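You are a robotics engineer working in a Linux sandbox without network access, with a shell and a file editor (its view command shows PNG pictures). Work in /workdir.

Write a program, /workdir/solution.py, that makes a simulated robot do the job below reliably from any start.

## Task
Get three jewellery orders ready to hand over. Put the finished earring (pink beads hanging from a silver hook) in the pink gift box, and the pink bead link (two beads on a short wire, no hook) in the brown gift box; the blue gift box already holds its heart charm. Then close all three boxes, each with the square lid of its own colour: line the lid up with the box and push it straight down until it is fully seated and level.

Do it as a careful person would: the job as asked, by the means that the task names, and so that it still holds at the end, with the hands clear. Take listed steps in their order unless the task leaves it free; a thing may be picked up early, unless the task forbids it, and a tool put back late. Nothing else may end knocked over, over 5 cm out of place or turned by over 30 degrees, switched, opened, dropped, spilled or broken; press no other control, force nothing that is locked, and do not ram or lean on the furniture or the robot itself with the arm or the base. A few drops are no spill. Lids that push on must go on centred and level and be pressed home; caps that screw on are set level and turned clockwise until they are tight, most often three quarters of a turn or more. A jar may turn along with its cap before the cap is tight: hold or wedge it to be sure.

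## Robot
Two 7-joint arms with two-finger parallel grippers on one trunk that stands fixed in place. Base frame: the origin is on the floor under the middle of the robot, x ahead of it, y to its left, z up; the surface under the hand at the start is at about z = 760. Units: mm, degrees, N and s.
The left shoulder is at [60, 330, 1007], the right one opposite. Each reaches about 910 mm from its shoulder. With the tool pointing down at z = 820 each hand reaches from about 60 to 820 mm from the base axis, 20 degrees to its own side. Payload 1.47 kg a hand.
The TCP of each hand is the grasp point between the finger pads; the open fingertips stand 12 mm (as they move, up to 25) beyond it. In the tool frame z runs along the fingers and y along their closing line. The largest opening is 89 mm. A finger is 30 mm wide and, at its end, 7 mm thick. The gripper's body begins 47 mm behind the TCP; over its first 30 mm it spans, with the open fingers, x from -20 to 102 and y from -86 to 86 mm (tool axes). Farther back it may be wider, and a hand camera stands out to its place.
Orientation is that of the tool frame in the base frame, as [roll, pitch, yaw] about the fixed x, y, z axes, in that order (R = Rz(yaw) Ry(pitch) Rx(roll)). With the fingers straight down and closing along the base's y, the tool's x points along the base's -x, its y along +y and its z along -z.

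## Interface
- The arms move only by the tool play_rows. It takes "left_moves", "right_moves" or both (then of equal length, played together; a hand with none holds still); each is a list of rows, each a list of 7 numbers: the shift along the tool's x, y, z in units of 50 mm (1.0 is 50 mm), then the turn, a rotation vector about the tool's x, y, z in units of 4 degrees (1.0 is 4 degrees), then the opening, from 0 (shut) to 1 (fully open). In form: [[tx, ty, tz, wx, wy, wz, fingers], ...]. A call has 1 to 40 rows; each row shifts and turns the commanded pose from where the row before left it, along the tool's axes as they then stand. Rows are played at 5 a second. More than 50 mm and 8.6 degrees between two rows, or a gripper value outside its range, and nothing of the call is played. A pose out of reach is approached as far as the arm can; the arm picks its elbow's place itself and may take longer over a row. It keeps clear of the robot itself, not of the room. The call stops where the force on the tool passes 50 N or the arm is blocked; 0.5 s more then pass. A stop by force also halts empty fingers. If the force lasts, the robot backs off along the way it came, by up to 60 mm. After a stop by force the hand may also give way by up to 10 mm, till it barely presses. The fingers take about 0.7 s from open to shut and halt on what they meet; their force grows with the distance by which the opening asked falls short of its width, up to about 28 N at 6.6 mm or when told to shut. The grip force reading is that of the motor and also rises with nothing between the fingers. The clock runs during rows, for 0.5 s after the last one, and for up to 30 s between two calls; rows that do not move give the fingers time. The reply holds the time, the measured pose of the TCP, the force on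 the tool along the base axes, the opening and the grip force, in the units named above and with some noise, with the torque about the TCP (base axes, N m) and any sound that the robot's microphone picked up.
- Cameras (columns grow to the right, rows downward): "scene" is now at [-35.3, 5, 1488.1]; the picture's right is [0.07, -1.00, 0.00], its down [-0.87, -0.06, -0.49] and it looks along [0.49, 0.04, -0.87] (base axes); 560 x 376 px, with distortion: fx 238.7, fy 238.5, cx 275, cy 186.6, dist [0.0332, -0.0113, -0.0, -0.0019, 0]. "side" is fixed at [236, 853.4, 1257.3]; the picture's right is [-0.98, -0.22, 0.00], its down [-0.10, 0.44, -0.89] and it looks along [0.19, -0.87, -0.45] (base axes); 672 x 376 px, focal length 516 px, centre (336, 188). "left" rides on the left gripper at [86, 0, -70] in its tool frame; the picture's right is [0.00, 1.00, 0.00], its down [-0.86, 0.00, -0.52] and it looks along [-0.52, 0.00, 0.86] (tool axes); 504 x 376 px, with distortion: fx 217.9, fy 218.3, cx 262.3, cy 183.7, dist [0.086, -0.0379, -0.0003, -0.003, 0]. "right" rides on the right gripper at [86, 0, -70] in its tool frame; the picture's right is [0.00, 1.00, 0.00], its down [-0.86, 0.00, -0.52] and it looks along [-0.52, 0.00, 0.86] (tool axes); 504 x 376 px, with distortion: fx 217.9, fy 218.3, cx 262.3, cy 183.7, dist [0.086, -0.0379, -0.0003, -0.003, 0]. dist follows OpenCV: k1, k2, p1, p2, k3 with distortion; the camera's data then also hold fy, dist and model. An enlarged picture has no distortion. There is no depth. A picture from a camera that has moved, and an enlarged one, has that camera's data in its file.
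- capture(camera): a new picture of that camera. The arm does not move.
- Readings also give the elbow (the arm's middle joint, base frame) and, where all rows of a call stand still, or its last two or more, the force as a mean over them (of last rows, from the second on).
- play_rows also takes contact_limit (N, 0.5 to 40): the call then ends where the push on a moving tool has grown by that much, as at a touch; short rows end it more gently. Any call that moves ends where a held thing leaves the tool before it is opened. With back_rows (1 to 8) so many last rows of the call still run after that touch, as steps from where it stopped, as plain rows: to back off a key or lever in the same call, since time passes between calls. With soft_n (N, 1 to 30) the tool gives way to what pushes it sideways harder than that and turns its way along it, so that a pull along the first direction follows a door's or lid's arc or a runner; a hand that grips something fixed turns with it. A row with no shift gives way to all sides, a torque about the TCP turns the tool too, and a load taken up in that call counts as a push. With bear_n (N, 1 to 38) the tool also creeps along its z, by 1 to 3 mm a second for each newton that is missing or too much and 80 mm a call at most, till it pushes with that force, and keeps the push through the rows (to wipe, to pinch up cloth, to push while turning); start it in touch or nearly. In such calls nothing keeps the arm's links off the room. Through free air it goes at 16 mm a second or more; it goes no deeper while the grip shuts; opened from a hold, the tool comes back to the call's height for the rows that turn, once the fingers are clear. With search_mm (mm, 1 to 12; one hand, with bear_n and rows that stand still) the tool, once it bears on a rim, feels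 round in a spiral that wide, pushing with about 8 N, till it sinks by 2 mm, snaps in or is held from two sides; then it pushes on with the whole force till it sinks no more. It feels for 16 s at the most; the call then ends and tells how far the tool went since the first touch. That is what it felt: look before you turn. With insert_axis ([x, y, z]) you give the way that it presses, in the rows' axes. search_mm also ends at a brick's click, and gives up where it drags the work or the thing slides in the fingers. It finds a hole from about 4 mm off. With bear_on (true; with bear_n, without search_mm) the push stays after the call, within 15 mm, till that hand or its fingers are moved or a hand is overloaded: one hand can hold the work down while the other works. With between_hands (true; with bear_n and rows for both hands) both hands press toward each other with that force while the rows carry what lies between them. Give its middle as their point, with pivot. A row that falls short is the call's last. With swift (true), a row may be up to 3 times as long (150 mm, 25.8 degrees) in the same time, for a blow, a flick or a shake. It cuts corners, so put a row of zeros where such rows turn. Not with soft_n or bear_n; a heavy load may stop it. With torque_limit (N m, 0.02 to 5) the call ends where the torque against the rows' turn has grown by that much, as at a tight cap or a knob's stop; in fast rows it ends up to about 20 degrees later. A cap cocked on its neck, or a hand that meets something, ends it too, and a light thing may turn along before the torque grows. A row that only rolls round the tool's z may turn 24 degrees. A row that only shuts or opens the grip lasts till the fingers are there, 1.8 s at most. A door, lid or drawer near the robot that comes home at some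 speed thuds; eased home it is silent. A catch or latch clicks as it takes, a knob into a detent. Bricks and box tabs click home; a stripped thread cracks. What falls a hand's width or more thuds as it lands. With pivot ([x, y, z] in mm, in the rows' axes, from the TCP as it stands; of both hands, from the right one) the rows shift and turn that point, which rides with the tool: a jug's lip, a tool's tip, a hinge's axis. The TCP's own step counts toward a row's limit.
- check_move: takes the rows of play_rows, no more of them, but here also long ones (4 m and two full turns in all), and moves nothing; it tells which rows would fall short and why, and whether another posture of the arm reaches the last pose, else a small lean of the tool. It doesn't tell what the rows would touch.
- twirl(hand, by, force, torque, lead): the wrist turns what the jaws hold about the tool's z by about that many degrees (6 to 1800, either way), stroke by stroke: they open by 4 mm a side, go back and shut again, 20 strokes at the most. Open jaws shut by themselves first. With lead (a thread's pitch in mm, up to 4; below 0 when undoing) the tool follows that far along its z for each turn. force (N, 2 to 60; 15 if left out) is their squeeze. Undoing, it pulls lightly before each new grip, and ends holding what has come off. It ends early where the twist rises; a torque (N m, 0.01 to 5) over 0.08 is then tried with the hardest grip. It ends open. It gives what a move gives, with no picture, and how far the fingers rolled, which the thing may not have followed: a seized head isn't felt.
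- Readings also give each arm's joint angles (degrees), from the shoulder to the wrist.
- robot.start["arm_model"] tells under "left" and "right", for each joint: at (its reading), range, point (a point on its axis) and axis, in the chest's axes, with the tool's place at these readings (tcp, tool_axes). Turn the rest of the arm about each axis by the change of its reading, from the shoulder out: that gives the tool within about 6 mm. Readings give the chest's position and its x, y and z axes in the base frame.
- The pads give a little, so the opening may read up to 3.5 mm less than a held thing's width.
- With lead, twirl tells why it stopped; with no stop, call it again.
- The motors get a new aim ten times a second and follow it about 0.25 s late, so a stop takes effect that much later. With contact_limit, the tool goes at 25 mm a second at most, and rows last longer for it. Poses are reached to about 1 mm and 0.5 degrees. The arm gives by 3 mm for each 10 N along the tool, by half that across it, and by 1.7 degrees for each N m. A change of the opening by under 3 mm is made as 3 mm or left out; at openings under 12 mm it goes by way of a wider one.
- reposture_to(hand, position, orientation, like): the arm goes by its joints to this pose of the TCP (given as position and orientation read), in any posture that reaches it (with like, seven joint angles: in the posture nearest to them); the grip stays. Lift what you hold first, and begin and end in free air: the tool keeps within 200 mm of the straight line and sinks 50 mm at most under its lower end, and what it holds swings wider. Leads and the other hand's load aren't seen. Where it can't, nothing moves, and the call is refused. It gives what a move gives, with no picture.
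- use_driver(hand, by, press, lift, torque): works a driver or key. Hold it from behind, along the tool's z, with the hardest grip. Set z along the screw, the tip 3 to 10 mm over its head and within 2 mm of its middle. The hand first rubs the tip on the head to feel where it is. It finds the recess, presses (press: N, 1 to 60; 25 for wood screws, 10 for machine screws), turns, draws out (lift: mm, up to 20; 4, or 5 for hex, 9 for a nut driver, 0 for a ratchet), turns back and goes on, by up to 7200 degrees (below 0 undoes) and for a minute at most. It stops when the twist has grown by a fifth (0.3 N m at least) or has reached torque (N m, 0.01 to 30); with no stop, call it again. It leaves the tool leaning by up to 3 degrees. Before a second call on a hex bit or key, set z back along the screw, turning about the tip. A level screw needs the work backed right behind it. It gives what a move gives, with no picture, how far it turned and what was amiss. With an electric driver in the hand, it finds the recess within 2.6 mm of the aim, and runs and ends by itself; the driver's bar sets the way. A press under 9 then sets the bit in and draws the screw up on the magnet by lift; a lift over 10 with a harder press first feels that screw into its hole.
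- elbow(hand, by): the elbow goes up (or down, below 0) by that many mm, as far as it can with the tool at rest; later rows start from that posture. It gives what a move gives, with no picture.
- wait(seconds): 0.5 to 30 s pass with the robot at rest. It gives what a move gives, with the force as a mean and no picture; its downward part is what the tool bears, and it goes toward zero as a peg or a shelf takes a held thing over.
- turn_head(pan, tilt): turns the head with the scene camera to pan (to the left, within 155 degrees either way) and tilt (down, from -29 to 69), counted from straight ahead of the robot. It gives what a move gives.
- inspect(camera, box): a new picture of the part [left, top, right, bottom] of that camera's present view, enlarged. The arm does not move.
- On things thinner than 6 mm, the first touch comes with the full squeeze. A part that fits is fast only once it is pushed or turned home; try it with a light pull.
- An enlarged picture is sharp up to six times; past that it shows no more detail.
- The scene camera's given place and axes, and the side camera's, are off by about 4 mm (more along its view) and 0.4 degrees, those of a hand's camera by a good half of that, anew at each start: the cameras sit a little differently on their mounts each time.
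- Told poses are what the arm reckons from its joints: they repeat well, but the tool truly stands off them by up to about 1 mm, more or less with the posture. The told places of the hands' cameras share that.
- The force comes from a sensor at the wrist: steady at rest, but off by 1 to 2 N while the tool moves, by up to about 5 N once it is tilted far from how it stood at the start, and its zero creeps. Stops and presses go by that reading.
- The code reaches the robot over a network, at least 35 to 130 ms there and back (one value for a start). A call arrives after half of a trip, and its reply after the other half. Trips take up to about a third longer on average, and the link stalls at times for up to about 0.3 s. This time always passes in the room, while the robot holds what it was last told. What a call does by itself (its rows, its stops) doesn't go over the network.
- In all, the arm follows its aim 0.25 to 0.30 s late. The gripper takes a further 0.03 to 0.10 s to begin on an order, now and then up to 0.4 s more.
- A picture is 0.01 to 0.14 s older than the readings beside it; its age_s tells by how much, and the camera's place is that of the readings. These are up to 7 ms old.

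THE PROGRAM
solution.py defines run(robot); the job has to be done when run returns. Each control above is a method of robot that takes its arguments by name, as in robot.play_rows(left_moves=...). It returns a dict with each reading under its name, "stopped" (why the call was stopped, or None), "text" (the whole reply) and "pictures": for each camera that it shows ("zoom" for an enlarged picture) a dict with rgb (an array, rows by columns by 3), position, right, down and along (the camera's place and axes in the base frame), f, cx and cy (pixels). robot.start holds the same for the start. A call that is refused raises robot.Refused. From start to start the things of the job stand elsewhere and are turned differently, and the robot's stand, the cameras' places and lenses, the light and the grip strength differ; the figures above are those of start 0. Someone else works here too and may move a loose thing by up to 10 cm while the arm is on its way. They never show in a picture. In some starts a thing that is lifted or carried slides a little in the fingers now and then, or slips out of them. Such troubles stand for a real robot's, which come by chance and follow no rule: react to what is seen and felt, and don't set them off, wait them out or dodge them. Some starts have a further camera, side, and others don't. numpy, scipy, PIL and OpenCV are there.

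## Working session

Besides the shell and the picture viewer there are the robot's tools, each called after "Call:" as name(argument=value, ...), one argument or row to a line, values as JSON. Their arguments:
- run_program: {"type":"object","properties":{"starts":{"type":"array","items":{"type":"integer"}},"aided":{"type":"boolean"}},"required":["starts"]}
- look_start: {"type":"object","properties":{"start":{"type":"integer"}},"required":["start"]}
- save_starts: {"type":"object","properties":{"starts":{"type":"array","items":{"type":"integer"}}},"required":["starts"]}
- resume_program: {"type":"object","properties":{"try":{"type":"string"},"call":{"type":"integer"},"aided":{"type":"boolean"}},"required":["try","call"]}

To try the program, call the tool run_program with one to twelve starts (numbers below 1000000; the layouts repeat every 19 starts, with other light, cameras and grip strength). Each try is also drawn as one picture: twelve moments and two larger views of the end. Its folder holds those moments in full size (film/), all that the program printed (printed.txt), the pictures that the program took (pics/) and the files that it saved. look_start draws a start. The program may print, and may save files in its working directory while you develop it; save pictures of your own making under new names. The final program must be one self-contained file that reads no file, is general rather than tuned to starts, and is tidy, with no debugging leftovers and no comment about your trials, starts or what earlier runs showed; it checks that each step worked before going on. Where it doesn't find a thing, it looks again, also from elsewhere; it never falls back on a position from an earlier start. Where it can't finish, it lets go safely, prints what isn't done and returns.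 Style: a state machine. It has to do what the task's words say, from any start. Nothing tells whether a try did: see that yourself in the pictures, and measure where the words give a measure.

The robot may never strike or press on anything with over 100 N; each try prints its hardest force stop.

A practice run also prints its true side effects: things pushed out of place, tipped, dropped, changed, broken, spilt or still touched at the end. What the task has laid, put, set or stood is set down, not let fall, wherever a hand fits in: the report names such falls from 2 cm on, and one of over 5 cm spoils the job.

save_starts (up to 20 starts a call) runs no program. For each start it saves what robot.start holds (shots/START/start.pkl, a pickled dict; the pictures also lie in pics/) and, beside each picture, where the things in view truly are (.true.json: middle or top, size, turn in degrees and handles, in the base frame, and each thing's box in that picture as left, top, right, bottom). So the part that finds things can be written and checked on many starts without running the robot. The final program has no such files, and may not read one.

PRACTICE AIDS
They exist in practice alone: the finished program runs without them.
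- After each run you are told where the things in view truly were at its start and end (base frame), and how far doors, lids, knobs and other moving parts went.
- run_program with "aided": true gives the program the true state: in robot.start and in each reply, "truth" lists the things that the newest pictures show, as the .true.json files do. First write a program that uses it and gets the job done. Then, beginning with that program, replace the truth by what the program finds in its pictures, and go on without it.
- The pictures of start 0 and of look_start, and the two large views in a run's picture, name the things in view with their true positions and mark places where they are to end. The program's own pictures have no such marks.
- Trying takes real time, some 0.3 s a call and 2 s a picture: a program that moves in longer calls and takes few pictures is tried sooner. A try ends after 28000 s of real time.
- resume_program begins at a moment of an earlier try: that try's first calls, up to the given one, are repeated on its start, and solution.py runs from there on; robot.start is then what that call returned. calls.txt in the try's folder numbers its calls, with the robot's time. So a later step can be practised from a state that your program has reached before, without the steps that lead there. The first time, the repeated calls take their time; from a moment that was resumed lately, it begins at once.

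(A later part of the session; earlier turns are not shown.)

View /workdir/view/a.png

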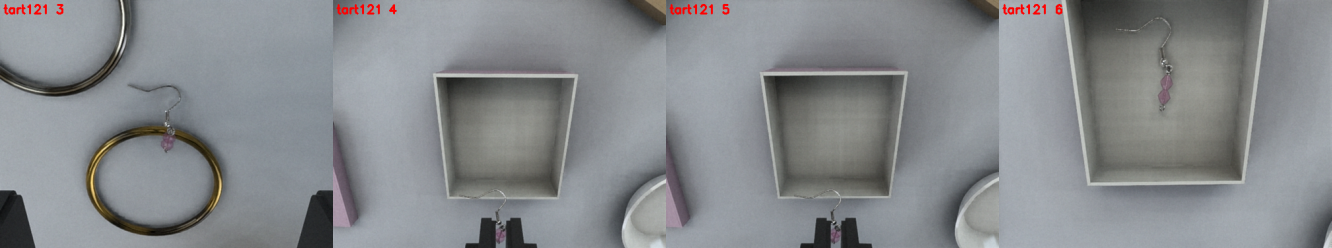

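```bash
cd /workdir && for r in 017 018 019 020 021 022 023 024 028 032; do for d in runs/${r}_start*; do [ -f $d/log.txt ] && awk -v d=$(basename $d) '/^==/{s=$2" "$3} /left the tool|slipped out|slid in/{print d, s, substr($0,1,0), ($0 ~ /left the tool/ ? "left" : $0)}' $d/log.txt; done; done | cut -c1-120; ls -d runs/0{17,18,19,20,21,22,23,24,28,32}_start* 2>/dev/null | wc -l
```

```text
017_start0 pick_lid ['brown']  left
017_start10 pick_lid ['brown']  left
017_start10 pick_lid ['blue']  left
017_start10 pick_lid ['blue']  left
017_start13 align_lid ['brown']  !! setback the lid slid in the fingers
019_start10 find_lid ['brown']  left
021_start15 find_lid ['brown']  left
021_start15 find_lid ['blue']  left
022_start17 pick_lid ['blue']  left
022_start6 pick_lid ['pink']  left
023_start27 pick_lid ['pink']  left
023_start38 pick_lid ['brown']  left
024_start36 pick_lid ['pink']  left
024_start53 pick_lid ['blue']  left
028_start100 pick_lid ['pink']  left
028_start100 pick_lid ['brown']  left
028_start102 align_lid ['pink']  !! setback the lid slid in the fingers
028_start107 pick_lid ['brown']  left
028_start109 put_jewel ['earring']  left
028_start109 put_jewel ['earring']  left
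032_start117 pick_lid ['brown']  left
73
```

Call:
run_program(
  starts=[124,125,126,127,128,129,130,131,132,133,134,135],
)

```text
start 124: the program ran to its end; ended at 391 s after 303 calls; force stops 0; side effects: none; picture: runs/033_start124/film.png
truly, at the start (base frame, mm): gift box middle [484.0, -112.0, 773.0], turned -79.0 degrees; gift box middle [376.0, 160.0, 773.0], turned -160.0 degrees; gift box lid middle [521.0, -258.0, 766.0], turned 85.0 degrees; gift box lid middle [446.0, 44.0, 766.0], turned -121.0 degrees; gift box lid middle [362.0, 341.0, 766.0], turned 118.0 degrees; gift box middle [480.0, 160.0, 773.0], turned -90.0 degrees; heart charm middle [489.0, 160.0, 762.0], turned -90.0 degrees; sorting dish middle [650.0, -150.0, 772.0], turned -90.0 degrees; round-nose pliers handle middle [582.0, -5.0, 766.0], turned to -0.0 degrees (shut 0.0, open 15.0); round-nose pliers middle [607.0, -2.0, 766.0], turned -90.0 degrees; steel bangle middle [700.0, -235.0, 762.0], turned -90.0 degrees; brass bangle middle [670.0, -320.0, 762.0], turned -90.0 degrees; sponge middle [630.0, -430.0, 776.0]; sorting dish middle [630.0, 430.0, 772.0], turned -90.0 degrees
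truly, at the end (base frame, mm): gift box middle [483.0, -112.0, 773.0], turned -78.0 degrees; gift box middle [377.0, 159.0, 773.0], turned -160.0 degrees; gift box lid middle [377.0, 159.0, 781.0], turned -160.0 degrees; gift box lid middle [446.0, 46.0, 766.0], turned -120.0 degrees; gift box lid middle [480.0, 160.0, 781.0], turned 90.0 degrees; gift box middle [480.0, 160.0, 773.0], turned -90.0 degrees; sponge middle [630.0, -430.0, 776.0]; sorting dish middle [630.0, 430.0, 772.0], turned -90.0 degrees; water jug middle [680.0, -575.0, 832.0], turned -70.0 degrees
truly, parts that move: round-nose pliers handle turns from 0 (shut) to 15 (open) degrees: -0 at the start, -0 to -0 on the way, -0 at the end; kitchen scale tare button slides from 0 (shut) to 2 (open) mm: -0 at the start, -0 to -0 on the way, -0 at the end; bead drop turns from -125 (shut) to 125 (open) degrees: -60.6 at the start, -72.7 to -60.6 on the way, -64.4 at the end; cleaner time key slides from 0 (shut) to 2 (open) mm: -0 at the start, -0 to -0 on the way, -0 at the end; cleaner start key slides from 0 (shut) to 2 (open) mm: -0 at the start, -0 to -0 on the way, -0 at the end; flat-nose pliers handle turns from 0 (shut) to 24 (open) degrees: -0 at the start, -0 to -0 on the way, -0 at the end; hook eye turns from 0 (shut) to 70 (open) degrees: -0 at the start, -0 to -0 on the way, -0 at the end; hook eye turns from 0 (shut) to 70 (open) degrees: -0 at the start, -0 to -0 on the way, -0 at the end
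pink: the lid caught on the rim
brown: the lid caught on the rim
brown: the lid caught on the rim
brown: the lid caught on the rim
brown: the lid caught on the rim
brown: the lid caught on the rim
brown: the lid caught on the rim
brown: the lid caught on the rim
brown: the lid caught on the rim
blue: the lid caught on the rim
Not done: the brown box is not closed.

start 125: the program ran to its end; ended at 217 s after 155 calls; force stops 0; side effects: none; picture: runs/033_start125/film.png
truly, at the start (base frame, mm): gift box middle [356.0, -111.0, 773.0], turned 22.0 degrees; gift box middle [473.0, -60.0, 773.0], turned -84.0 degrees; gift box lid middle [480.0, -372.0, 766.0], turned -113.0 degrees; gift box lid middle [347.0, -237.0, 766.0], turned 131.0 degrees; gift box lid middle [575.0, 484.0, 766.0], turned -17.0 degrees; gift box middle [480.0, 110.0, 773.0], turned -90.0 degrees; heart charm middle [489.0, 110.0, 762.0], turned -90.0 degrees; round-nose pliers handle middle [582.0, -55.0, 766.0], turned to -0.0 degrees (shut 0.0, open 15.0); round-nose pliers middle [607.0, -52.0, 766.0], turned -90.0 degrees; sorting dish middle [650.0, -200.0, 772.0], turned -90.0 degrees; sorting dish middle [630.0, 380.0, 772.0], turned -90.0 degrees; flat-nose pliers handle middle [784.0, 25.0, 764.0], turned to -0.0 degrees (shut 0.0, open 24.0); flat-nose pliers middle [789.0, -14.0, 765.0], turned -90.0 degrees; steel bangle middle [700.0, -285.0, 762.0], turned -90.0 degrees; brass bangle middle [670.0, -370.0, 762.0], turned -90.0 degrees; heart charm middle [810.0, -41.0, 770.0], turned -172.0 degrees
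truly, at the end (base frame, mm): gift box middle [356.0, -109.0, 773.0], turned 22.0 degrees; gift box middle [473.0, -59.0, 773.0], turned -84.0 degrees; gift box lid middle [473.0, -60.0, 781.0], turned 6.0 degrees; gift box lid middle [356.0, -109.0, 781.0], turned -158.0 degrees; gift box lid middle [481.0, 110.0, 781.0], turned -90.0 degrees; gift box middle [481.0, 110.0, 773.0], turned -90.0 degrees; sponge middle [630.0, -480.0, 776.0]
truly, parts that move: round-nose pliers handle turns from 0 (shut) to 15 (open) degrees: -0 at the start, -0 to -0 on the way, -0 at the end; flat-nose pliers handle turns from 0 (shut) to 24 (open) degrees: -0 at the start, -0 to -0 on the way, -0 at the end; kitchen scale tare button slides from 0 (shut) to 2 (open) mm: -0 at the start, -0 to -0 on the way, -0 at the end; bead drop turns from -125 (shut) to 125 (open) degrees: -60.6 at the start, -67.8 to -11.4 on the way, -34.3 at the end; hook eye turns from 0 (shut) to 70 (open) degrees: -0 at the start, -0 to -0 on the way, -0 at the end; hook eye turns from 0 (shut) to 70 (open) degrees: -0 at the start, -0 to -0 on the way, -0 at the end; hook eye turns from 0 (shut) to 70 (open) degrees: -0 at the start, -0 to -0 on the way, -0 at the end; cleaner time key slides from 0 (shut) to 2 (open) mm: -0 at the start, -0 to -0 on the way, -0 at the end
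Both pieces are packed and all three boxes are closed.

start 126: the program ran to its end; ended at 235 s after 161 calls; force stops 0; side effects: none; picture: runs/033_start126/film.png
truly, at the start (base frame, mm): gift box middle [452.0, 15.0, 773.0], turned 161.0 degrees; gift box middle [623.0, 34.0, 773.0], turned 118.0 degrees; gift box lid middle [684.0, -315.0, 766.0], turned -121.0 degrees; gift box lid middle [487.0, -287.0, 766.0], turned -166.0 degrees; gift box lid middle [542.0, 495.0, 766.0], turned -19.0 degrees; gift box middle [580.0, 160.0, 773.0], turned -90.0 degrees; bead drop middle [558.0, -136.0, 763.0], turned to -60.6 degrees (shut -125.0, open 125.0); heart charm middle [589.0, 160.0, 762.0], turned -90.0 degrees; round-nose pliers handle middle [682.0, -5.0, 766.0], turned to -0.0 degrees (shut 0.0, open 15.0); sorting dish middle [750.0, -150.0, 772.0], turned -90.0 degrees; round-nose pliers middle [707.0, -2.0, 766.0], turned -90.0 degrees
truly, at the end (base frame, mm): gift box middle [452.0, 15.0, 773.0], turned 161.0 degrees; gift box middle [623.0, 35.0, 773.0], turned 118.0 degrees; gift box lid middle [623.0, 34.0, 781.0], turned -62.0 degrees; gift box lid middle [452.0, 15.0, 781.0], turned -109.0 degrees; gift box lid middle [580.0, 160.0, 781.0], turned 0.0 degrees; gift box middle [580.0, 160.0, 773.0], turned -90.0 degrees
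truly, parts that move: bead drop turns from -125 (shut) to 125 (open) degrees: -60.6 at the start, -60.6 to -5.2 on the way, -35.3 at the end; round-nose pliers handle turns from 0 (shut) to 15 (open) degrees: -0 at the start, -0 to -0 on the way, -0 at the end; flat-nose pliers handle turns from 0 (shut) to 24 (open) degrees: -0 at the start, -0 to -0 on the way, -0 at the end; cleaner time key slides from 0 (shut) to 2 (open) mm: -0 at the start, -0 to -0 on the way, -0 at the end; cleaner start key slides from 0 (shut) to 2 (open) mm: -0 at the start, -0 to -0 on the way, -0 at the end; top drawer unit drawer slides from 0 (shut) to 455 (open) mm: 0 at the start, 0 to 0 on the way, 0 at the end; kitchen scale tare button slides from 0 (shut) to 2 (open) mm: -0 at the start, -0 to -0 on the way, -0 at the end
Both pieces are packed and all three boxes are closed.

start 127: the program ran to its end; ended at 227 s after 161 calls; force stops 0; side effects: none; picture: runs/033_start127/film.png
truly, at the start (base frame, mm): gift box middle [389.0, 26.0, 773.0], turned -91.0 degrees; gift box middle [493.0, -4.0, 773.0], turned 80.0 degrees; gift box lid middle [535.0, -248.0, 766.0], turned -6.0 degrees; gift box lid middle [384.0, -107.0, 766.0], turned 162.0 degrees; gift box lid middle [373.0, 312.0, 766.0], turned -153.0 degrees; gift box middle [480.0, 110.0, 773.0], turned -90.0 degrees; heart charm middle [489.0, 110.0, 762.0], turned -90.0 degrees; round-nose pliers handle middle [582.0, -55.0, 766.0], turned to -0.0 degrees (shut 0.0, open 15.0); sorting dish middle [650.0, -200.0, 772.0], turned -90.0 degrees; round-nose pliers middle [607.0, -52.0, 766.0], turned -90.0 degrees; steel bangle middle [700.0, -285.0, 762.0], turned -90.0 degrees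; brass bangle middle [670.0, -370.0, 762.0], turned -90.0 degrees
truly, at the end (base frame, mm): gift box middle [389.0, 26.0, 773.0], turned -91.0 degrees; gift box middle [493.0, -5.0, 773.0], turned 80.0 degrees; gift box lid middle [493.0, -4.0, 781.0], turned 80.0 degrees; gift box lid middle [390.0, 26.0, 781.0], turned -91.0 degrees; gift box lid middle [481.0, 109.0, 781.0], turned 180.0 degrees; gift box middle [480.0, 109.0, 773.0], turned -90.0 degrees; kitchen scale tare button middle [574.0, 615.0, 779.0], slid to -0.0 (shut 0.0, open 2.0); sponge middle [630.0, -480.0, 776.0]
truly, parts that move: round-nose pliers handle turns from 0 (shut) to 15 (open) degrees: -0 at the start, -0 to -0 on the way, -0 at the end; kitchen scale tare button slides from 0 (shut) to 2 (open) mm: -0 at the start, -0 to -0 on the way, -0 at the end; cleaner time key slides from 0 (shut) to 2 (open) mm: -0 at the start, -0 to -0 on the way, -0 at the end; bead drop turns from -125 (shut) to 125 (open) degrees: -60.6 at the start, -67.8 to -60.6 on the way, -63 at the end; flat-nose pliers handle turns from 0 (shut) to 24 (open) degrees: -0 at the start, -0 to -0 on the way, -0 at the end
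Both pieces are packed and all three boxes are closed.

start 128: the program ran to its end; ended at 268 s after 197 calls; force stops 0; side effects: none; picture: runs/033_start128/film.png
truly, at the start (base frame, mm): gift box middle [418.0, -70.0, 773.0], turned 109.0 degrees; gift box middle [376.0, 97.0, 773.0], turned 22.0 degrees; gift box lid middle [552.0, -292.0, 766.0], turned 107.0 degrees; gift box lid middle [530.0, -147.0, 766.0], turned -163.0 degrees; gift box lid middle [434.0, 456.0, 766.0], turned -85.0 degrees; gift box middle [480.0, 110.0, 773.0], turned -90.0 degrees; heart charm middle [489.0, 110.0, 762.0], turned -90.0 degrees; bead drop middle [369.0, -336.0, 763.0], turned to -60.6 degrees (shut -125.0, open 125.0); round-nose pliers handle middle [582.0, -55.0, 766.0], turned to -0.0 degrees (shut 0.0, open 15.0); round-nose pliers middle [607.0, -52.0, 766.0], turned -90.0 degrees; sorting dish middle [650.0, -200.0, 772.0], turned -90.0 degrees; sorting dish middle [630.0, 380.0, 772.0], turned -90.0 degrees; steel bangle middle [700.0, -285.0, 762.0], turned -90.0 degrees; brass bangle middle [670.0, -370.0, 762.0], turned -90.0 degrees
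truly, at the end (base frame, mm): gift box middle [418.0, -69.0, 773.0], turned 109.0 degrees; gift box middle [376.0, 97.0, 773.0], turned 23.0 degrees; gift box lid middle [376.0, 97.0, 781.0], turned -157.0 degrees; gift box lid middle [418.0, -69.0, 781.0], turned -161.0 degrees; gift box lid middle [481.0, 110.0, 781.0], turned 180.0 degrees; gift box middle [480.0, 110.0, 773.0], turned -90.0 degrees; kitchen scale tare button middle [574.0, 615.0, 779.0], slid to -0.0 (shut 0.0, open 2.0); sponge middle [630.0, -480.0, 776.0]
truly, parts that move: bead drop turns from -125 (shut) to 125 (open) degrees: -60.6 at the start, -106.8 to -60.6 on the way, -104.4 at the end; round-nose pliers handle turns from 0 (shut) to 15 (open) degrees: -0 at the start, -0 to -0 on the way, -0 at the end; kitchen scale tare button slides from 0 (shut) to 2 (open) mm: -0 at the start, -0 to -0 on the way, -0 at the end; flat-nose pliers handle turns from 0 (shut) to 24 (open) degrees: -0 at the start, -0 to -0 on the way, -0 at the end; pin end turns from 0 (shut) to 85 (open) degrees: -0 at the start, -0 to -0 on the way, -0 at the end; pin end turns from 0 (shut) to 85 (open) degrees: -0 at the start, -0 to -0 on the way, -0 at the end; pin end turns from 0 (shut) to 85 (open) degrees: -0 at the start, -0 to -0 on the way, -0 at the end; pin end turns from 0 (shut) to 85 (open) degrees: -0 at the start, -0 to -0 on the way, -0 at the end
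earring: the right arm was stopped: stopped in row 22 (right hand): the held thing left the tool; the commanded pose is now the measured one
Both pieces are packed and all three boxes are closed.

start 129: the program ran to its end; ended at 241 s after 165 calls; force stops 0; side effects: none; picture: runs/033_start129/film.png
truly, at the start (base frame, mm): gift box middle [409.0, 47.0, 773.0], turned 35.0 degrees; gift box middle [583.0, -32.0, 773.0], turned 160.0 degrees; gift box lid middle [585.0, -344.0, 766.0], turned -160.0 degrees; gift box lid middle [413.0, -100.0, 766.0], turned -172.0 degrees; gift box lid middle [475.0, 233.0, 766.0], turned -133.0 degrees; gift box middle [530.0, 110.0, 773.0], turned -90.0 degrees; round-nose pliers handle middle [632.0, -55.0, 766.0], turned to -0.0 degrees (shut 0.0, open 15.0); round-nose pliers middle [657.0, -52.0, 766.0], turned -90.0 degrees; kitchen scale tare button middle [624.0, 615.0, 779.0], slid to -0.0 (shut 0.0, open 2.0); sorting dish middle [700.0, -200.0, 772.0], turned -90.0 degrees; heart charm middle [539.0, 110.0, 762.0], turned -90.0 degrees; steel bangle middle [750.0, -285.0, 762.0], turned -90.0 degrees; brass bangle middle [720.0, -370.0, 762.0], turned -90.0 degrees
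truly, at the end (base frame, mm): gift box middle [410.0, 46.0, 773.0], turned 35.0 degrees; gift box middle [583.0, -31.0, 773.0], turned 161.0 degrees; gift box lid middle [584.0, -31.0, 781.0], turned -109.0 degrees; gift box lid middle [410.0, 46.0, 781.0], turned 125.0 degrees; gift box lid middle [531.0, 108.0, 781.0], turned -180.0 degrees; gift box middle [531.0, 109.0, 773.0], turned -90.0 degrees; kitchen scale tare button middle [624.0, 615.0, 779.0], slid to -0.0 (shut 0.0, open 2.0)
truly, parts that move: round-nose pliers handle turns from 0 (shut) to 15 (open) degrees: -0 at the start, -0 to -0 on the way, -0 at the end; kitchen scale tare button slides from 0 (shut) to 2 (open) mm: -0 at the start, -0 to -0 on the way, -0 at the end; bead drop turns from -125 (shut) to 125 (open) degrees: -60.6 at the start, -60.6 to -28.8 on the way, -35.8 at the end; flat-nose pliers handle turns from 0 (shut) to 24 (open) degrees: -0 at the start, -0 to -0 on the way, -0 at the end; resin lamp key slides from 0 (shut) to 2 (open) mm: -0 at the start, -0 to -0 on the way, -0 at the end; top drawer unit drawer slides from 0 (shut) to 455 (open) mm: 0 at the start, 0 to 0 on the way, 0 at the end
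Both pieces are packed and all three boxes are closed.

start 130: the program ran to its end; ended at 232 s after 173 calls; force stops 0; side effects: none; picture: runs/033_start130/film.png
truly, at the start (base frame, mm): gift box middle [269.0, 164.0, 773.0], turned 174.0 degrees; gift box middle [253.0, 57.0, 773.0], turned 113.0 degrees; gift box lid middle [329.0, -269.0, 766.0], turned -11.0 degrees; gift box lid middle [343.0, -167.0, 766.0], turned 175.0 degrees; gift box lid middle [422.0, 306.0, 766.0], turned -180.0 degrees; gift box middle [380.0, 160.0, 773.0], turned -90.0 degrees; sorting dish middle [550.0, -150.0, 772.0], turned -90.0 degrees; round-nose pliers handle middle [482.0, -5.0, 766.0], turned to -0.0 degrees (shut 0.0, open 15.0); round-nose pliers middle [507.0, -1.0, 766.0], turned -90.0 degrees; heart charm middle [389.0, 160.0, 762.0], turned -90.0 degrees; steel bangle middle [600.0, -235.0, 762.0], turned -90.0 degrees; brass bangle middle [570.0, -320.0, 762.0], turned -90.0 degrees; heart charm middle [700.0, -72.0, 770.0], turned 20.0 degrees; sorting dish middle [530.0, 430.0, 772.0], turned -90.0 degrees; heart charm middle [703.0, -22.0, 770.0], turned 25.0 degrees; phone middle [722.0, -54.0, 764.0], turned -105.0 degrees
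truly, at the end (base frame, mm): gift box middle [269.0, 165.0, 773.0], turned 174.0 degrees; gift box middle [253.0, 57.0, 773.0], turned 113.0 degrees; gift box lid middle [253.0, 57.0, 781.0], turned 23.0 degrees; gift box lid middle [270.0, 165.0, 781.0], turned 174.0 degrees; gift box lid middle [381.0, 159.0, 781.0], turned 90.0 degrees; gift box middle [381.0, 159.0, 773.0], turned -90.0 degrees; water jug middle [580.0, -575.0, 832.0], turned -70.0 degrees; kitchen scale tare button middle [474.0, 665.0, 779.0], slid to -0.0 (shut 0.0, open 2.0); sponge middle [530.0, -430.0, 776.0]; sorting dish middle [530.0, 430.0, 772.0], turned -90.0 degrees; sorting dish middle [610.0, 520.0, 772.0], turned -90.0 degrees; brass bangle middle [570.0, -320.0, 762.0], turned -90.0 degrees; kitchen scale middle [560.0, 720.0, 769.0], turned -90.0 degrees
truly, parts that move: round-nose pliers handle turns from 0 (shut) to 15 (open) degrees: -0 at the start, -0 to -0 on the way, -0 at the end; kitchen scale tare button slides from 0 (shut) to 2 (open) mm: -0 at the start, -0 to -0 on the way, -0 at the end; bead drop turns from -125 (shut) to 125 (open) degrees: -60.6 at the start, -82.9 to -60.6 on the way, -76.8 at the end; phone side button slides from 0 (shut) to 1 (open) mm: -0 at the start, -0 to -0 on the way, -0 at the end; flat-nose pliers handle turns from 0 (shut) to 24 (open) degrees: -0 at the start, -0 to -0 on the way, -0 at the end; hook eye turns from 0 (shut) to 70 (open) degrees: -0 at the start, -0 to -0 on the way, -0 at the end; hook eye turns from 0 (shut) to 70 (open) degrees: -0 at the start, -0 to -0 on the way, -0 at the end; cleaner time key slides from 0 (shut) to 2 (open) mm: -0 at the start, -0 to -0 on the way, -0 at the end
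pink: the lid slid in the fingers
Both pieces are packed and all three boxes are closed.

start 131: the program ran to its end; ended at 213 s after 161 calls; force stops 0; side effects: none; picture: runs/033_start131/film.png
truly, at the start (base frame, mm): bead link middle [526.0, 210.0, 763.0], turned -75.0 degrees; gift box middle [377.0, -22.0, 773.0], turned -164.0 degrees; gift box middle [386.0, 106.0, 773.0], turned -160.0 degrees; gift box lid middle [511.0, -161.0, 766.0], turned 150.0 degrees; gift box lid middle [369.0, -228.0, 766.0], turned 72.0 degrees; gift box lid middle [408.0, 376.0, 766.0], turned 119.0 degrees; gift box middle [480.0, 110.0, 773.0], turned -90.0 degrees; heart charm middle [489.0, 110.0, 762.0], turned -90.0 degrees; round-nose pliers handle middle [582.0, -55.0, 766.0], turned to -0.0 degrees (shut 0.0, open 15.0); round-nose pliers middle [607.0, -52.0, 766.0], turned -90.0 degrees; sorting dish middle [650.0, -200.0, 772.0], turned -90.0 degrees; sorting dish middle [630.0, 380.0, 772.0], turned -90.0 degrees; bead drop middle [530.0, -420.0, 763.0], turned to -60.6 degrees (shut -125.0, open 125.0); steel bangle middle [700.0, -285.0, 762.0], turned -90.0 degrees; brass bangle middle [670.0, -370.0, 762.0], turned -90.0 degrees
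truly, at the end (base frame, mm): gift box middle [377.0, -21.0, 773.0], turned -164.0 degrees; gift box middle [383.0, 103.0, 773.0], turned -160.0 degrees; gift box lid middle [383.0, 103.0, 781.0], turned -159.0 degrees; gift box lid middle [378.0, -21.0, 781.0], turned 106.0 degrees; gift box lid middle [482.0, 109.0, 781.0], turned 90.0 degrees; gift box middle [481.0, 109.0, 773.0], turned -90.0 degrees; kitchen scale tare button middle [574.0, 615.0, 779.0], slid to -0.0 (shut 0.0, open 2.0); sponge middle [630.0, -480.0, 776.0]
truly, parts that move: round-nose pliers handle turns from 0 (shut) to 15 (open) degrees: -0 at the start, -0 to -0 on the way, -0 at the end; bead drop turns from -125 (shut) to 125 (open) degrees: -60.6 at the start, -68.6 to -15.3 on the way, -35.5 at the end; kitchen scale tare button slides from 0 (shut) to 2 (open) mm: -0 at the start, -0 to -0 on the way, -0 at the end; flat-nose pliers handle turns from 0 (shut) to 24 (open) degrees: -0 at the start, -0 to -0 on the way, -0 at the end
Both pieces are packed and all three boxes are closed.

start 132: the program ran to its end; ended at 204 s after 154 calls; force stops 0; side effects: none; picture: runs/033_start132/film.png
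truly, at the start (base frame, mm): gift box middle [380.0, 30.0, 773.0], turned 17.0 degrees; gift box middle [514.0, -72.0, 773.0], turned 26.0 degrees; gift box lid middle [340.0, -74.0, 766.0], turned 7.0 degrees; gift box lid middle [522.0, -343.0, 766.0], turned 162.0 degrees; gift box lid middle [492.0, 309.0, 766.0], turned 16.0 degrees; gift box middle [480.0, 60.0, 773.0], turned -90.0 degrees; heart charm middle [489.0, 60.0, 762.0], turned -90.0 degrees; round-nose pliers handle middle [582.0, -105.0, 766.0], turned to -0.0 degrees (shut 0.0, open 15.0); sorting dish middle [650.0, -250.0, 772.0], turned -90.0 degrees; round-nose pliers middle [607.0, -102.0, 766.0], turned -90.0 degrees; sorting dish middle [630.0, 330.0, 772.0], turned -90.0 degrees
truly, at the end (base frame, mm): gift box middle [381.0, 30.0, 773.0], turned 17.0 degrees; gift box middle [514.0, -71.0, 773.0], turned 26.0 degrees; gift box lid middle [514.0, -71.0, 781.0], turned -64.0 degrees; gift box lid middle [381.0, 30.0, 781.0], turned -73.0 degrees; gift box lid middle [480.0, 59.0, 781.0], turned -90.0 degrees; gift box middle [480.0, 59.0, 773.0], turned -90.0 degrees; kitchen scale tare button middle [574.0, 565.0, 779.0], slid to -0.0 (shut 0.0, open 2.0); sponge middle [630.0, -530.0, 776.0]
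truly, parts that move: round-nose pliers handle turns from 0 (shut) to 15 (open) degrees: -0 at the start, -0 to -0 on the way, -0 at the end; kitchen scale tare button slides from 0 (shut) to 2 (open) mm: -0 at the start, -0 to -0 on the way, -0 at the end; bead drop turns from -125 (shut) to 125 (open) degrees: -60.6 at the start, -68.4 to 1.7 on the way, -18.1 at the end; flat-nose pliers handle turns from 0 (shut) to 24 (open) degrees: -0 at the start, -0 to -0 on the way, -0 at the end; cleaner time key slides from 0 (shut) to 2 (open) mm: -0 at the start, -0 to -0 on the way, -0 at the end
Both pieces are packed and all three boxes are closed.

start 133: the program ran to its end; ended at 226 s after 159 calls; force stops 0; side effects: none; picture: runs/033_start133/film.png
truly, at the start (base frame, mm): bead link middle [557.0, 375.0, 763.0], turned -149.0 degrees; gift box middle [344.0, -22.0, 773.0], turned -69.0 degrees; gift box middle [488.0, -68.0, 773.0], turned 152.0 degrees; gift box lid middle [429.0, -323.0, 766.0], turned 112.0 degrees; gift box lid middle [345.0, -160.0, 766.0], turned 160.0 degrees; gift box lid middle [360.0, 162.0, 766.0], turned 70.0 degrees; gift box middle [480.0, 160.0, 773.0], turned -90.0 degrees; heart charm middle [489.0, 160.0, 762.0], turned -90.0 degrees; round-nose pliers handle middle [582.0, -5.0, 766.0], turned to -0.0 degrees (shut 0.0, open 15.0); round-nose pliers middle [607.0, -1.0, 766.0], turned -90.0 degrees; bead drop middle [529.0, -296.0, 763.0], turned to -60.6 degrees (shut -125.0, open 125.0); sorting dish middle [630.0, 430.0, 772.0], turned -90.0 degrees; flat-nose pliers handle middle [784.0, 75.0, 764.0], turned to -0.0 degrees (shut 0.0, open 24.0); sorting dish middle [650.0, -150.0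, 772.0], turned -90.0 degrees; flat-nose pliers middle [789.0, 36.0, 765.0], turned -90.0 degrees
truly, at the end (base frame, mm): bead link middle [345.0, -21.0, 764.0], turned 111.0 degrees; gift box middle [344.0, -21.0, 773.0], turned -69.0 degrees; gift box middle [489.0, -67.0, 773.0], turned 152.0 degrees; gift box lid middle [489.0, -67.0, 781.0], turned 152.0 degrees; gift box lid middle [344.0, -20.0, 781.0], turned -159.0 degrees; gift box lid middle [481.0, 160.0, 781.0], turned 0.0 degrees; gift box middle [481.0, 160.0, 773.0], turned -90.0 degrees; sponge middle [630.0, -430.0, 776.0]; sorting dish middle [630.0, 430.0, 772.0], turned -90.0 degrees; water jug middle [680.0, -575.0, 832.0], turned -70.0 degrees
truly, parts that move: round-nose pliers handle turns from 0 (shut) to 15 (open) degrees: -0 at the start, -0 to -0 on the way, -0 at the end; bead drop turns from -125 (shut) to 125 (open) degrees: -60.6 at the start, -60.6 to 3.2 on the way, -49.5 at the end; flat-nose pliers handle turns from 0 (shut) to 24 (open) degrees: -0 at the start, -0 to -0 on the way, -0 at the end; kitchen scale tare button slides from 0 (shut) to 2 (open) mm: -0 at the start, -0 to -0 on the way, -0 at the end; cleaner time key slides from 0 (shut) to 2 (open) mm: -0 at the start, -0 to -0 on the way, -0 at the end
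Both pieces are packed and all three boxes are closed.

start 134: the program ran to its end; ended at 222 s after 161 calls; force stops 0; side effects: none; picture: runs/033_start134/film.png
truly, at the start (base frame, mm): gift box middle [379.0, 83.0, 773.0], turned -172.0 degrees; gift box middle [491.0, -14.0, 773.0], turned -89.0 degrees; gift box lid middle [498.0, -112.0, 766.0], turned 118.0 degrees; gift box lid middle [364.0, -8.0, 766.0], turned 87.0 degrees; gift box lid middle [420.0, 494.0, 766.0], turned 90.0 degrees; gift box middle [480.0, 160.0, 773.0], turned -90.0 degrees; heart charm middle [489.0, 160.0, 762.0], turned -90.0 degrees; sorting dish middle [630.0, 430.0, 772.0], turned -90.0 degrees; round-nose pliers handle middle [582.0, -5.0, 766.0], turned to -0.0 degrees (shut 0.0, open 15.0); round-nose pliers middle [607.0, -2.0, 766.0], turned -90.0 degrees; sorting dish middle [650.0, -150.0, 772.0], turned -90.0 degrees; sorting dish middle [710.0, 520.0, 772.0], turned -90.0 degrees
truly, at the end (base frame, mm): gift box middle [380.0, 82.0, 773.0], turned -172.0 degrees; gift box middle [492.0, -14.0, 773.0], turned -89.0 degrees; gift box lid middle [492.0, -13.0, 781.0], turned -179.0 degrees; gift box lid middle [380.0, 82.0, 781.0], turned 8.0 degrees; gift box lid middle [481.0, 160.0, 781.0], turned 0.0 degrees; gift box middle [481.0, 160.0, 773.0], turned -90.0 degrees; kitchen scale tare button middle [574.0, 665.0, 779.0], slid to -0.0 (shut 0.0, open 2.0); sponge middle [630.0, -430.0, 776.0]; sorting dish middle [630.0, 430.0, 772.0], turned -90.0 degrees; water jug middle [680.0, -575.0, 832.0], turned -70.0 degrees
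truly, parts that move: round-nose pliers handle turns from 0 (shut) to 15 (open) degrees: -0 at the start, -0 to -0 on the way, -0 at the end; kitchen scale tare button slides from 0 (shut) to 2 (open) mm: -0 at the start, -0 to -0 on the way, -0 at the end; flat-nose pliers handle turns from 0 (shut) to 24 (open) degrees: -0 at the start, -0 to -0 on the way, -0 at the end; bead drop turns from -125 (shut) to 125 (open) degrees: -60.6 at the start, -63.1 to -17.2 on the way, -52.9 at the end; hook eye turns from 0 (shut) to 70 (open) degrees: -0 at the start, -0 to -0 on the way, -0 at the end
Both pieces are packed and all three boxes are closed.

start 135: the program ran to its end; ended at 369 s after 268 calls; force stops 0; side effects: none; picture: runs/033_start135/film.png
truly, at the start (base frame, mm): gift box middle [484.0, -137.0, 773.0], turned -130.0 degrees; gift box middle [387.0, 25.0, 773.0], turned -110.0 degrees; gift box lid middle [369.0, -221.0, 766.0], turned 11.0 degrees; gift box lid middle [473.0, -403.0, 766.0], turned -29.0 degrees; gift box lid middle [400.0, 371.0, 766.0], turned 8.0 degrees; gift box middle [480.0, 60.0, 773.0], turned -90.0 degrees; bead drop middle [527.0, -228.0, 763.0], turned to -60.6 degrees (shut -125.0, open 125.0); heart charm middle [489.0, 60.0, 762.0], turned -90.0 degrees; round-nose pliers handle middle [582.0, -105.0, 766.0], turned to -0.0 degrees (shut 0.0, open 15.0); round-nose pliers middle [607.0, -102.0, 766.0], turned -90.0 degrees; sorting dish middle [650.0, -250.0, 772.0], turned -90.0 degrees; sorting dish middle [630.0, 330.0, 772.0], turned -90.0 degrees; steel bangle middle [700.0, -335.0, 762.0], turned -90.0 degrees; brass bangle middle [670.0, -420.0, 762.0], turned -90.0 degrees
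truly, at the end (base frame, mm): gift box middle [485.0, -136.0, 773.0], turned -131.0 degrees; bead earring middle [447.0, 16.0, 761.0], turned -168.0 degrees; gift box middle [388.0, 24.0, 773.0], turned -110.0 degrees; gift box lid middle [369.0, -221.0, 766.0], turned 11.0 degrees; gift box lid middle [486.0, -136.0, 781.0], turned 50.0 degrees; gift box lid middle [482.0, 58.0, 781.0], turned -90.0 degrees; gift box middle [482.0, 58.0, 773.0], turned -90.0 degrees; kitchen scale tare button middle [574.0, 565.0, 779.0], slid to -0.0 (shut 0.0, open 2.0); sponge middle [630.0, -530.0, 776.0]
truly, parts that move: bead drop turns from -125 (shut) to 125 (open) degrees: -60.6 at the start, -65.4 to -59.2 on the way, -59.3 at the end; round-nose pliers handle turns from 0 (shut) to 15 (open) degrees: -0 at the start, -0 to -0 on the way, -0 at the end; kitchen scale tare button slides from 0 (shut) to 2 (open) mm: -0 at the start, -0 to -0 on the way, -0 at the end; flat-nose pliers handle turns from 0 (shut) to 24 (open) degrees: -0 at the start, -0 to -0 on the way, -0 at the end; hook eye turns from 0 (shut) to 70 (open) degrees: -0 at the start, -0 to -0 on the way, -0 at the end; hook eye turns from 0 (shut) to 70 (open) degrees: -0 at the start, -0 to -0 on the way, -0 at the end; hook eye turns from 0 (shut) to 70 (open) degrees: -0 at the start, -0 to -0 on the way, -0 at the end; pin end turns from 0 (shut) to 85 (open) degrees: 40 at the start, 40 to 40 on the way, 40 at the end
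earring: the right arm was stopped: stopped in row 1 (right hand): the held thing left the tool; the commanded pose is now the measured one
earring: the fingers did not get down to the beads
earring: the fingers did not get down to the beads
earring: the fingers did not get down to the beads
earring: the fingers did not get down to the beads
earring: the fingers did not get down to the beads
earring: the fingers did not get down to the beads
earring: the fingers did not get down to the beads
Not done: the earring is not in its box.
Not done: the pink box is not closed.
```

```bash
cd /workdir; grep -E "mount|^== (align|push|pick)_lid|SETTLE|SHIFT|   box |setback|   lid " runs/033_start124/log.txt | cut -c1-170 | grep -v "^==" | head -70
```

```text
    mount right 0.84 [-85.64   2.06  75.25]
    mount right 0.88 [-85.63   2.07  75.28]
   box (376.68 160.15 786.41 | 0.00 0.00 20.04) in_hand None
    mount left 0.9 [-83.46  -0.59  67.58]
   box (484.10 -112.64 786.31 | 0.00 0.00 11.37) in_hand None
   lid (521.08 -258.81 772.32 | -0.22 0.43 -94.56)
    SETTLE [-0.78  0.65 -0.68] [ 0.33 -0.27 -0.18] (0.34 -0.55 -0.18 | 0.82 0.02 -0.19)
    SHIFT (0.07 0.03 0.03 | -0.14 -0.03 0.07) 0.14 share 0.97
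   box (377.00 159.93 786.59 | 0.00 0.00 19.95) in_hand (0.09 -0.07 -7.59 | 0.22 -0.08 0.26)
    SHIFT (-0.23 -0.05 0.20 | 0.58 -2.37 -0.02) 2.16 share 0.97
!! setback the lid caught on the rim
    SETTLE [-0.    0.13 -0.2 ] [ 0.05  0.12 -0.2 ] (0.17 0.22 -0.19 | -0.29 0.36 0.05)
    SHIFT (-0.07 -0.01 0.08 | -0.05 -0.08 0.03) 0.17 share 0.87
   box (376.85 159.81 786.62 | 0.00 0.00 19.83) in_hand (-0.23 -0.13 -7.41 | 0.90 -2.74 0.23)
    SHIFT (-0.09 -0.01 0.06 | -0.04 -0.11 0.00) 0.16 share 0.87
   lid (446.87 44.48 772.17 | 0.24 0.19 -30.09)
    SETTLE [ 0.13 -0.35  0.49] [-0.15  0.23  0.22] (0.11 0.51 0.19 | -0.82 0.75 0.22)
    SHIFT (0.08 0.01 0.11 | -0.09 0.10 -0.02) 0.24 share 0.98
   box (483.51 -113.18 786.22 | 0.00 0.00 -78.17) in_hand (-1.29 -0.01 -7.58 | 0.08 0.35 0.25)
    SHIFT (0.00 0.16 0.23 | -1.44 -0.63 0.00) 1.60 share 0.99
!! setback the lid caught on the rim
    SETTLE [-0.12  0.63  0.21] [ 0.17 -0.01  0.18] (-0.09 0.16 0.20 | -0.50 -0.77 0.20)
    SHIFT (0.05 -0.02 0.07 | -0.03 0.02 -0.05) 0.10 share 0.99
   box (482.93 -113.03 786.27 | 0.00 0.00 -78.01) in_hand (-1.31 0.17 -7.44 | -1.30 -0.27 0.29)
    SHIFT (0.06 -0.13 -0.77 | 1.20 0.90 -0.02) 2.15 share 0.98
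!! setback the lid caught on the rim
    SETTLE [-0.2  -0.45 -0.32] [-0.1   0.02  0.6 ] (0.18 -0.45 0.58 | 1.34 0.80 -0.03)
    SHIFT (0.02 -0.02 0.07 | 0.01 0.03 0.00) 0.09 share 0.97
   box (483.11 -112.97 786.35 | 0.00 0.00 -77.91) in_hand (-1.27 0.03 -8.27 | -0.06 0.60 0.26)
    SHIFT (-0.09 0.13 -0.44 | -1.61 -0.30 -0.03) 1.69 share 0.94
!! setback the lid caught on the rim
    SETTLE [-0.61  0.35 -0.13] [ 0.02 -0.33  0.09] (0.22 -0.21 0.08 | -0.33 0.55 -0.01)
    SHIFT (0.02 -0.02 0.09 | -0.04 0.04 -0.02) 0.14 share 0.89
   box (483.30 -113.37 786.04 | 0.00 0.00 -77.94) in_hand (-1.36 0.16 -8.79 | -1.63 0.25 0.26)
    SHIFT (-0.08 -0.04 -1.54 | 0.63 -0.69 -0.01) 2.41 share 0.99
!! setback the lid caught on the rim
   lid (446.26 44.91 770.27 | 0.30 -1.66 -30.02)
    SETTLE [ 0.41  0.6  -0.01] [ 0.07 -0.39  0.39] (-0.19 -0.36 0.39 | -0.11 -0.84 -0.15)
    SHIFT (0.00 -0.00 0.06 | -0.02 0.03 -0.03) 0.09 share 0.99
   box (482.94 -113.16 786.28 | 0.00 0.00 -77.94) in_hand (-0.17 0.06 -5.83 | -0.21 0.26 0.20)
    SHIFT (0.14 -0.24 -0.79 | 1.95 0.80 0.08) 2.60 share 0.99
!! setback the lid caught on the rim
    SETTLE [ 0.57 -0.31  0.16] [-0.05  0.34 -0.13] (-0.20 0.41 -0.13 | -0.21 -0.46 -0.07)
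    SHIFT (0.03 -0.01 0.09 | -0.06 0.02 -0.04) 0.15 share 0.99
   box (482.87 -113.11 786.34 | 0.00 0.00 -77.96) in_hand (-0.06 -0.19 -6.71 | 1.80 1.03 0.31)
    SHIFT (0.11 0.14 -1.16 | -1.60 -0.95 -0.15) 2.84 share 0.99
!! setback the lid caught on the rim
    SETTLE [-0.73 -0.22 -0.42] [-0.09 -0.35 -0.42] (-0.42 -0.25 -0.42 | -0.28 -0.95 0.16)
    SHIFT (0.07 -0.02 0.09 | 0.01 0.06 -0.04) 0.14 share 0.99
   box (482.27 -112.89 786.31 | 0.00 0.00 -78.04) in_hand (-0.16 0.00 -8.01 | 0.22 -0.15 0.23)
    SHIFT (0.35 -0.44 0.21 | 4.16 1.00 0.02) 3.65 share 0.99
!! setback the lid caught on the rim
    SETTLE [0.43 0.23 1.1 ] [ 0.04 -0.27  0.48] (-0.28 -0.38 0.47 | 0.34 -0.92 0.04)
    SHIFT (0.04 0.01 0.06 | -0.03 -0.01 -0.02) 0.09 share 1.00
   box (482.94 -112.62 786.10 | 0.00 0.00 -77.99) in_hand (0.18 -0.44 -7.86 | 4.44 0.86 0.29)
    SHIFT (0.58 0.07 1.83 | -0.29 0.61 -0.07) 2.43 share 0.90
!! setback the lid caught on the rim
   lid (363.01 340.95 772.23 | 0.07 0.07 27.84)
    SETTLE [-0.05 -0.65 -0.28] [-0.32  0.3   0.62] (-0.44 0.69 0.62 | -1.12 -0.34 0.08)
    SHIFT (-0.00 -0.10 0.14 | 0.04 0.16 0.03) 0.27 share 0.97
   box (480.84 159.39 786.20 | 0.00 0.00 -0.24) in_hand (-0.69 0.04 -8.07 | -0.22 -0.04 0.13)
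    SHIFT (-0.03 0.04 0.81 | -0.94 0.45 -0.13) 1.73 share 0.99
!! setback the lid caught on the rim
    SETTLE [ 0.06 -0.68 -0.15] [ 0.09  0.35 -0.24] (0.50 0.19 -0.26 | 0.48 1.22 -0.19)
    SHIFT (-0.00 -0.07 0.11 | 0.05 0.11 0.08) 0.21 share 0.99
   box (480.49 159.23 786.37 | 0.00 0.00 -0.29) in_hand (-0.74 0.16 -7.39 | -1.22 0.22 -0.06)
    SHIFT (0.02 -0.07 0.12 | 0.05 0.15 0.09) 0.26 share 0.99
```

```bash
cd /workdir && awk '/== find_lid \[.brown/{f=1} /== find_lid \[.blue/{f=0} f' runs/033_start124/log.txt | grep -E "^==|play|fit_lid" | sed -E 's/ T=\[[^]]*\]//; s/ j=[-0-9,]*//; s/\{.contact_limit.: /cl/; s/stopped in row/STOP/' | cut -c1-150 | head -48; grep -o "op=7[0-9]\.[0-9]/[0-9.]*" runs/033_start124/log.txt | tr '\n' ' '
```

```text
== find_lid ['brown']
    148.1 play r n=7  pos=[444.6, 44.1, 835.1] rpy=[-0.2, 0.2, -31.1] F=[-0.2, -0.8, -0.4] op=88.8/0.0 
    149.1 play r n=1  pos=[447.5, 45.0, 823.1] rpy=[0.1, -0.3, -29.9] F=[0.1, -0.5, -0.1] op=88.8/0.0 
== pick_lid ['brown']
    150.5 play r n=2  pos=[447.3, 44.5, 823.3] rpy=[0.1, -0.2, -29.9] F=[0.0, -0.5, -0.1] op=80.8/0.1 
    151.3 play r n=1  pos=[447.2, 44.3, 814.7] rpy=[-0.1, 0.2, -30.0] F=[-0.1, -0.4, 0.1] op=80.8/0.1 
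    153.0 play r n=5 cl3.0} pos=[446.2, 44.7, 794.7] rpy=[0.1, -0.3, -30.1] F=[-0.4, -0.3, 0.0] op=80.8/0.1 
    154.6 play r n=5 cl3.0} pos=[447.6, 44.4, 780.0] rpy=[-0.1, 0.1, -30.1] F=[0.1, -0.3, -0.1] op=80.8/0.0 
    156.2 play r n=2  pos=[447.6, 44.2, 779.9] rpy=[-0.1, 0.2, -30.1] F=[-0.3, -0.5, -0.6] op=72.8/0.0 STOP 2 (right hand): the held thing left the to
    157.5 play r n=3  pos=[447.1, 44.0, 794.9] rpy=[-0.1, 0.2, -30.1] F=[-0.1, -0.6, -0.1] op=73.2/0.7 
== align_lid ['brown']
    159.9 play r n=9  pos=[490.6, -149.9, 820.1] rpy=[0.0, -0.1, -78.7] F=[-0.3, -0.5, -0.1] op=73.2/0.5 
    fit_lid (490.34 -148.60 812.52 | 0.02 0.47 -78.42) share 1.00 len 213
    161.0 play r n=1  pos=[492.8, -152.5, 818.9] rpy=[0.0, -0.1, -78.1] F=[-0.5, -0.3, -0.1] op=73.2/0.7 
    fit_lid (492.52 -151.22 811.32 | 0.08 0.45 -77.85) share 1.00 len 214
    162.5 play r n=3  pos=[483.4, -114.5, 818.1] rpy=[0.1, 0.5, -78.2] F=[0.1, -0.6, -0.5] op=73.2/0.3 
    163.5 play r n=2  pos=[483.9, -114.7, 809.3] rpy=[0.1, 0.5, -78.7] F=[0.1, -0.6, 0.0] op=73.2/0.2 
    165.8 play r n=8  pos=[483.5, -114.7, 809.3] rpy=[0.3, -0.9, -78.2] F=[-0.4, -0.4, -0.3] op=73.2/0.2 
    168.0 play r n=8  pos=[484.2, -114.7, 809.3] rpy=[-0.5, -0.1, -78.3] F=[0.1, -0.4, -0.1] op=73.2/0.2 
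    170.3 play r n=8  pos=[484.3, -114.4, 809.0] rpy=[0.9, -0.4, -78.2] F=[-0.2, -0.2, -0.4] op=73.2/0.4 
== push_lid ['brown']
    171.9 play r n=4 cl4.0} pos=[483.3, -114.2, 802.8] rpy=[0.9, -0.4, -78.2] F=[-0.1, -0.4, 0.1] op=73.2/0.4 
    173.4 play r n=4  pos=[484.0, -113.9, 814.6] rpy=[0.8, -0.4, -78.2] F=[-0.1, -0.4, -0.3] op=73.2/1.0 
== align_lid ['brown']
    174.7 play r n=3  pos=[490.1, -151.8, 819.5] rpy=[0.3, 0.1, -78.6] F=[-0.3, -0.2, -0.5] op=73.2/0.3 
    fit_lid (489.95 -150.51 812.05 | -1.57 -0.36 -78.31) share 1.00 len 213
    175.9 play r n=1  pos=[491.3, -151.6, 819.5] rpy=[-0.2, 0.2, -78.2] F=[0.0, -0.6, -0.2] op=73.2/0.7 
    fit_lid (491.23 -150.30 812.06 | -1.10 -0.47 -77.92) share 1.00 len 214
    177.4 play r n=3  pos=[483.2, -115.2, 818.5] rpy=[-1.2, -0.5, -78.2] F=[-0.1, -0.8, -0.5] op=73.2/0.6 
    178.4 play r n=2  pos=[482.8, -113.9, 808.9] rpy=[-1.2, -0.6, -78.2] F=[-0.4, -0.8, 0.0] op=73.2/0.4 
    180.7 play r n=8  pos=[483.0, -114.1, 808.6] rpy=[-1.7, 1.2, -78.2] F=[0.1, -0.5, 0.0] op=73.2/0.4 
    182.9 play r n=8  pos=[483.0, -114.3, 808.9] rpy=[-0.8, 0.5, -78.1] F=[-0.2, -0.5, -0.3] op=73.2/0.3 
== push_lid ['brown']
    184.6 play r n=4 cl4.0} pos=[483.1, -113.9, 802.8] rpy=[-0.8, 0.5, -78.1] F=[-0.1, -0.5, 0.2] op=73.2/0.1 
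    186.1 play r n=4  pos=[483.0, -113.9, 814.7] rpy=[-0.8, 0.5, -78.1] F=[0.1, -0.8, -0.2] op=73.2/0.6 
== align_lid ['brown']
    187.6 play r n=3  pos=[490.7, -150.9, 819.5] rpy=[0.1, 0.0, -78.9] F=[0.2, -0.3, 0.1] op=73.2/0.3 
    fit_lid (490.48 -149.63 811.24 | -0.17 0.58 -78.65) share 1.00 len 216
    188.6 play r n=1  pos=[491.5, -152.3, 819.1] rpy=[0.1, 0.0, -77.9] F=[0.0, -0.2, -0.4] op=73.2/0.3 
    fit_lid (491.25 -151.05 810.83 | -0.16 0.60 -77.64) share 1.00 len 216
    190.1 play r n=3  pos=[483.9, -114.0, 819.1] rpy=[-0.3, 0.6, -78.0] F=[-0.3, -0.4, -0.7] op=73.2/0.1 
    191.2 play r n=2  pos=[483.2, -114.6, 809.3] rpy=[0.2, 0.5, -78.3] F=[-0.1, -0.6, -0.4] op=73.2/0.5 
    193.4 play r n=8  pos=[482.8, -114.5, 809.1] rpy=[-0.5, -0.3, -78.2] F=[0.0, -0.7, 0.0] op=73.2/0.0 
    195.7 play r n=8  pos=[482.9, -114.4, 810.2] rpy=[-1.4, -0.2, -78.2] F=[-0.2, -0.5, -0.4] op=73.2/0.2 
== push_lid ['brown']
    197.2 play r n=4 cl4.0} pos=[483.5, -114.9, 804.0] rpy=[-1.4, -0.1, -78.2] F=[-0.4, -0.7, -0.2] op=73.2/0.4 
    198.8 play r n=4  pos=[483.5, -114.8, 816.5] rpy=[-1.5, -0.1, -78.2] F=[-0.1, -0.6, -0.3] op=73.2/0.7 
== align_lid ['brown']
op=74.1/2.5 op=74.1/2.4 op=74.1/2.2 op=74.1/3.0 op=74.1/2.7 op=74.1/2.8 op=74.1/3.1 op=74.1/2.8 op=74.1/3.1 op=74.1/2.7 op=74.1/2.4 op=74.1/2.7 op=74.1/2.9 op=74.1/2.8 op=74.1/3.0 op=74.1/2.8 op=74.3/3.1 op=79.2/0.1 op=79.2/0.1 op=72.8/0.0 op=73.2/0.7 op=73.2/0.5 op=73.2/0.7 op=73.2/0.3 op=73.2/0.2 op=73.2/0.2 op=73.2/0.2 op=73.2/0.4 op=73.2/0.4 op=73.2/1.0 op=73.2/0.3 op=73.2/0.7 op=73.2/0.6 op=73.2/0.4 op=73.2/0.4 op=73.2/0.3 op=73.2/0.1 op=73.2/0.6 op=73.2/0.3 op=73.2/0.3 op=73.2/0.1 op=73.2/0.5 op=73.2/0.0 op=73.2/0.2 op=73.2/0.4 op=73.2/0.7 op=73.2/0.9 op=73.2/0.5 op=73.2/0.1 op=73.2/1.0 op=73.2/0.3 op=73.2/0.5 op=73.2/1.0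 op=73.2/0.6 op=73.2/0.4 op=73.2/0.2 op=73.2/0.5 op=73.2/0.8 op=73.2/0.4 op=73.2/0.4 op=73.2/0.8 op=73.2/0.3 op=73.2/0.3 op=73.2/0.6 op=73.2/0.8 op=73.2/0.3 op=73.2/0.4 op=73.2/0.3 op=73.2/0.4 op=73.2/0.8 op=73.2/0.6 op=73.2/1.1 op=73.2/0.8 op=73.2/1.2 op=73.2/0.8 op=73.2/0.8 op=73.2/0.1 op=73.2/0.4 op=73.2/0.3 op=73.2/0.1 op=73.2/0.0 op=73.2/0.5 op=73.2/0.0 op=73.2/0.2 op=73.2/0.1 op=73.2/0.3 op=73.2/1.2 op=73.2/1.7 op=73.2/0.8 op=73.2/0.5 op=73.2/1.0 op=73.2/1.1 op=73.2/0.4 op=73.2/1.2 op=73.2/0.3 op=73.2/1.2 op=73.2/1.3 op=73.6/1.6 op=73.6/1.2 op=73.6/1.0 op=73.6/1.5 op=73.2/0.8 op=74.1/2.9 op=74.1/3.0 op=74.1/2.3 op=74.1/2.8 op=74.1/2.9 op=74.1/2.8 op=74.1/2.9 op=74.1/3.2 op=74.1/2.7 op=74.1/3.7 op=74.1/2.6 op=74.1/2.8 op=74.1/2.9 op=74.1/3.0 op=74.1/2.7 op=74.1/2.8 op=74.1/2.5 op=74.1/3.1 op=74.1/3.0 op=74.3/3.7 op=79.2/0.0 op=79.2/0.2 
```

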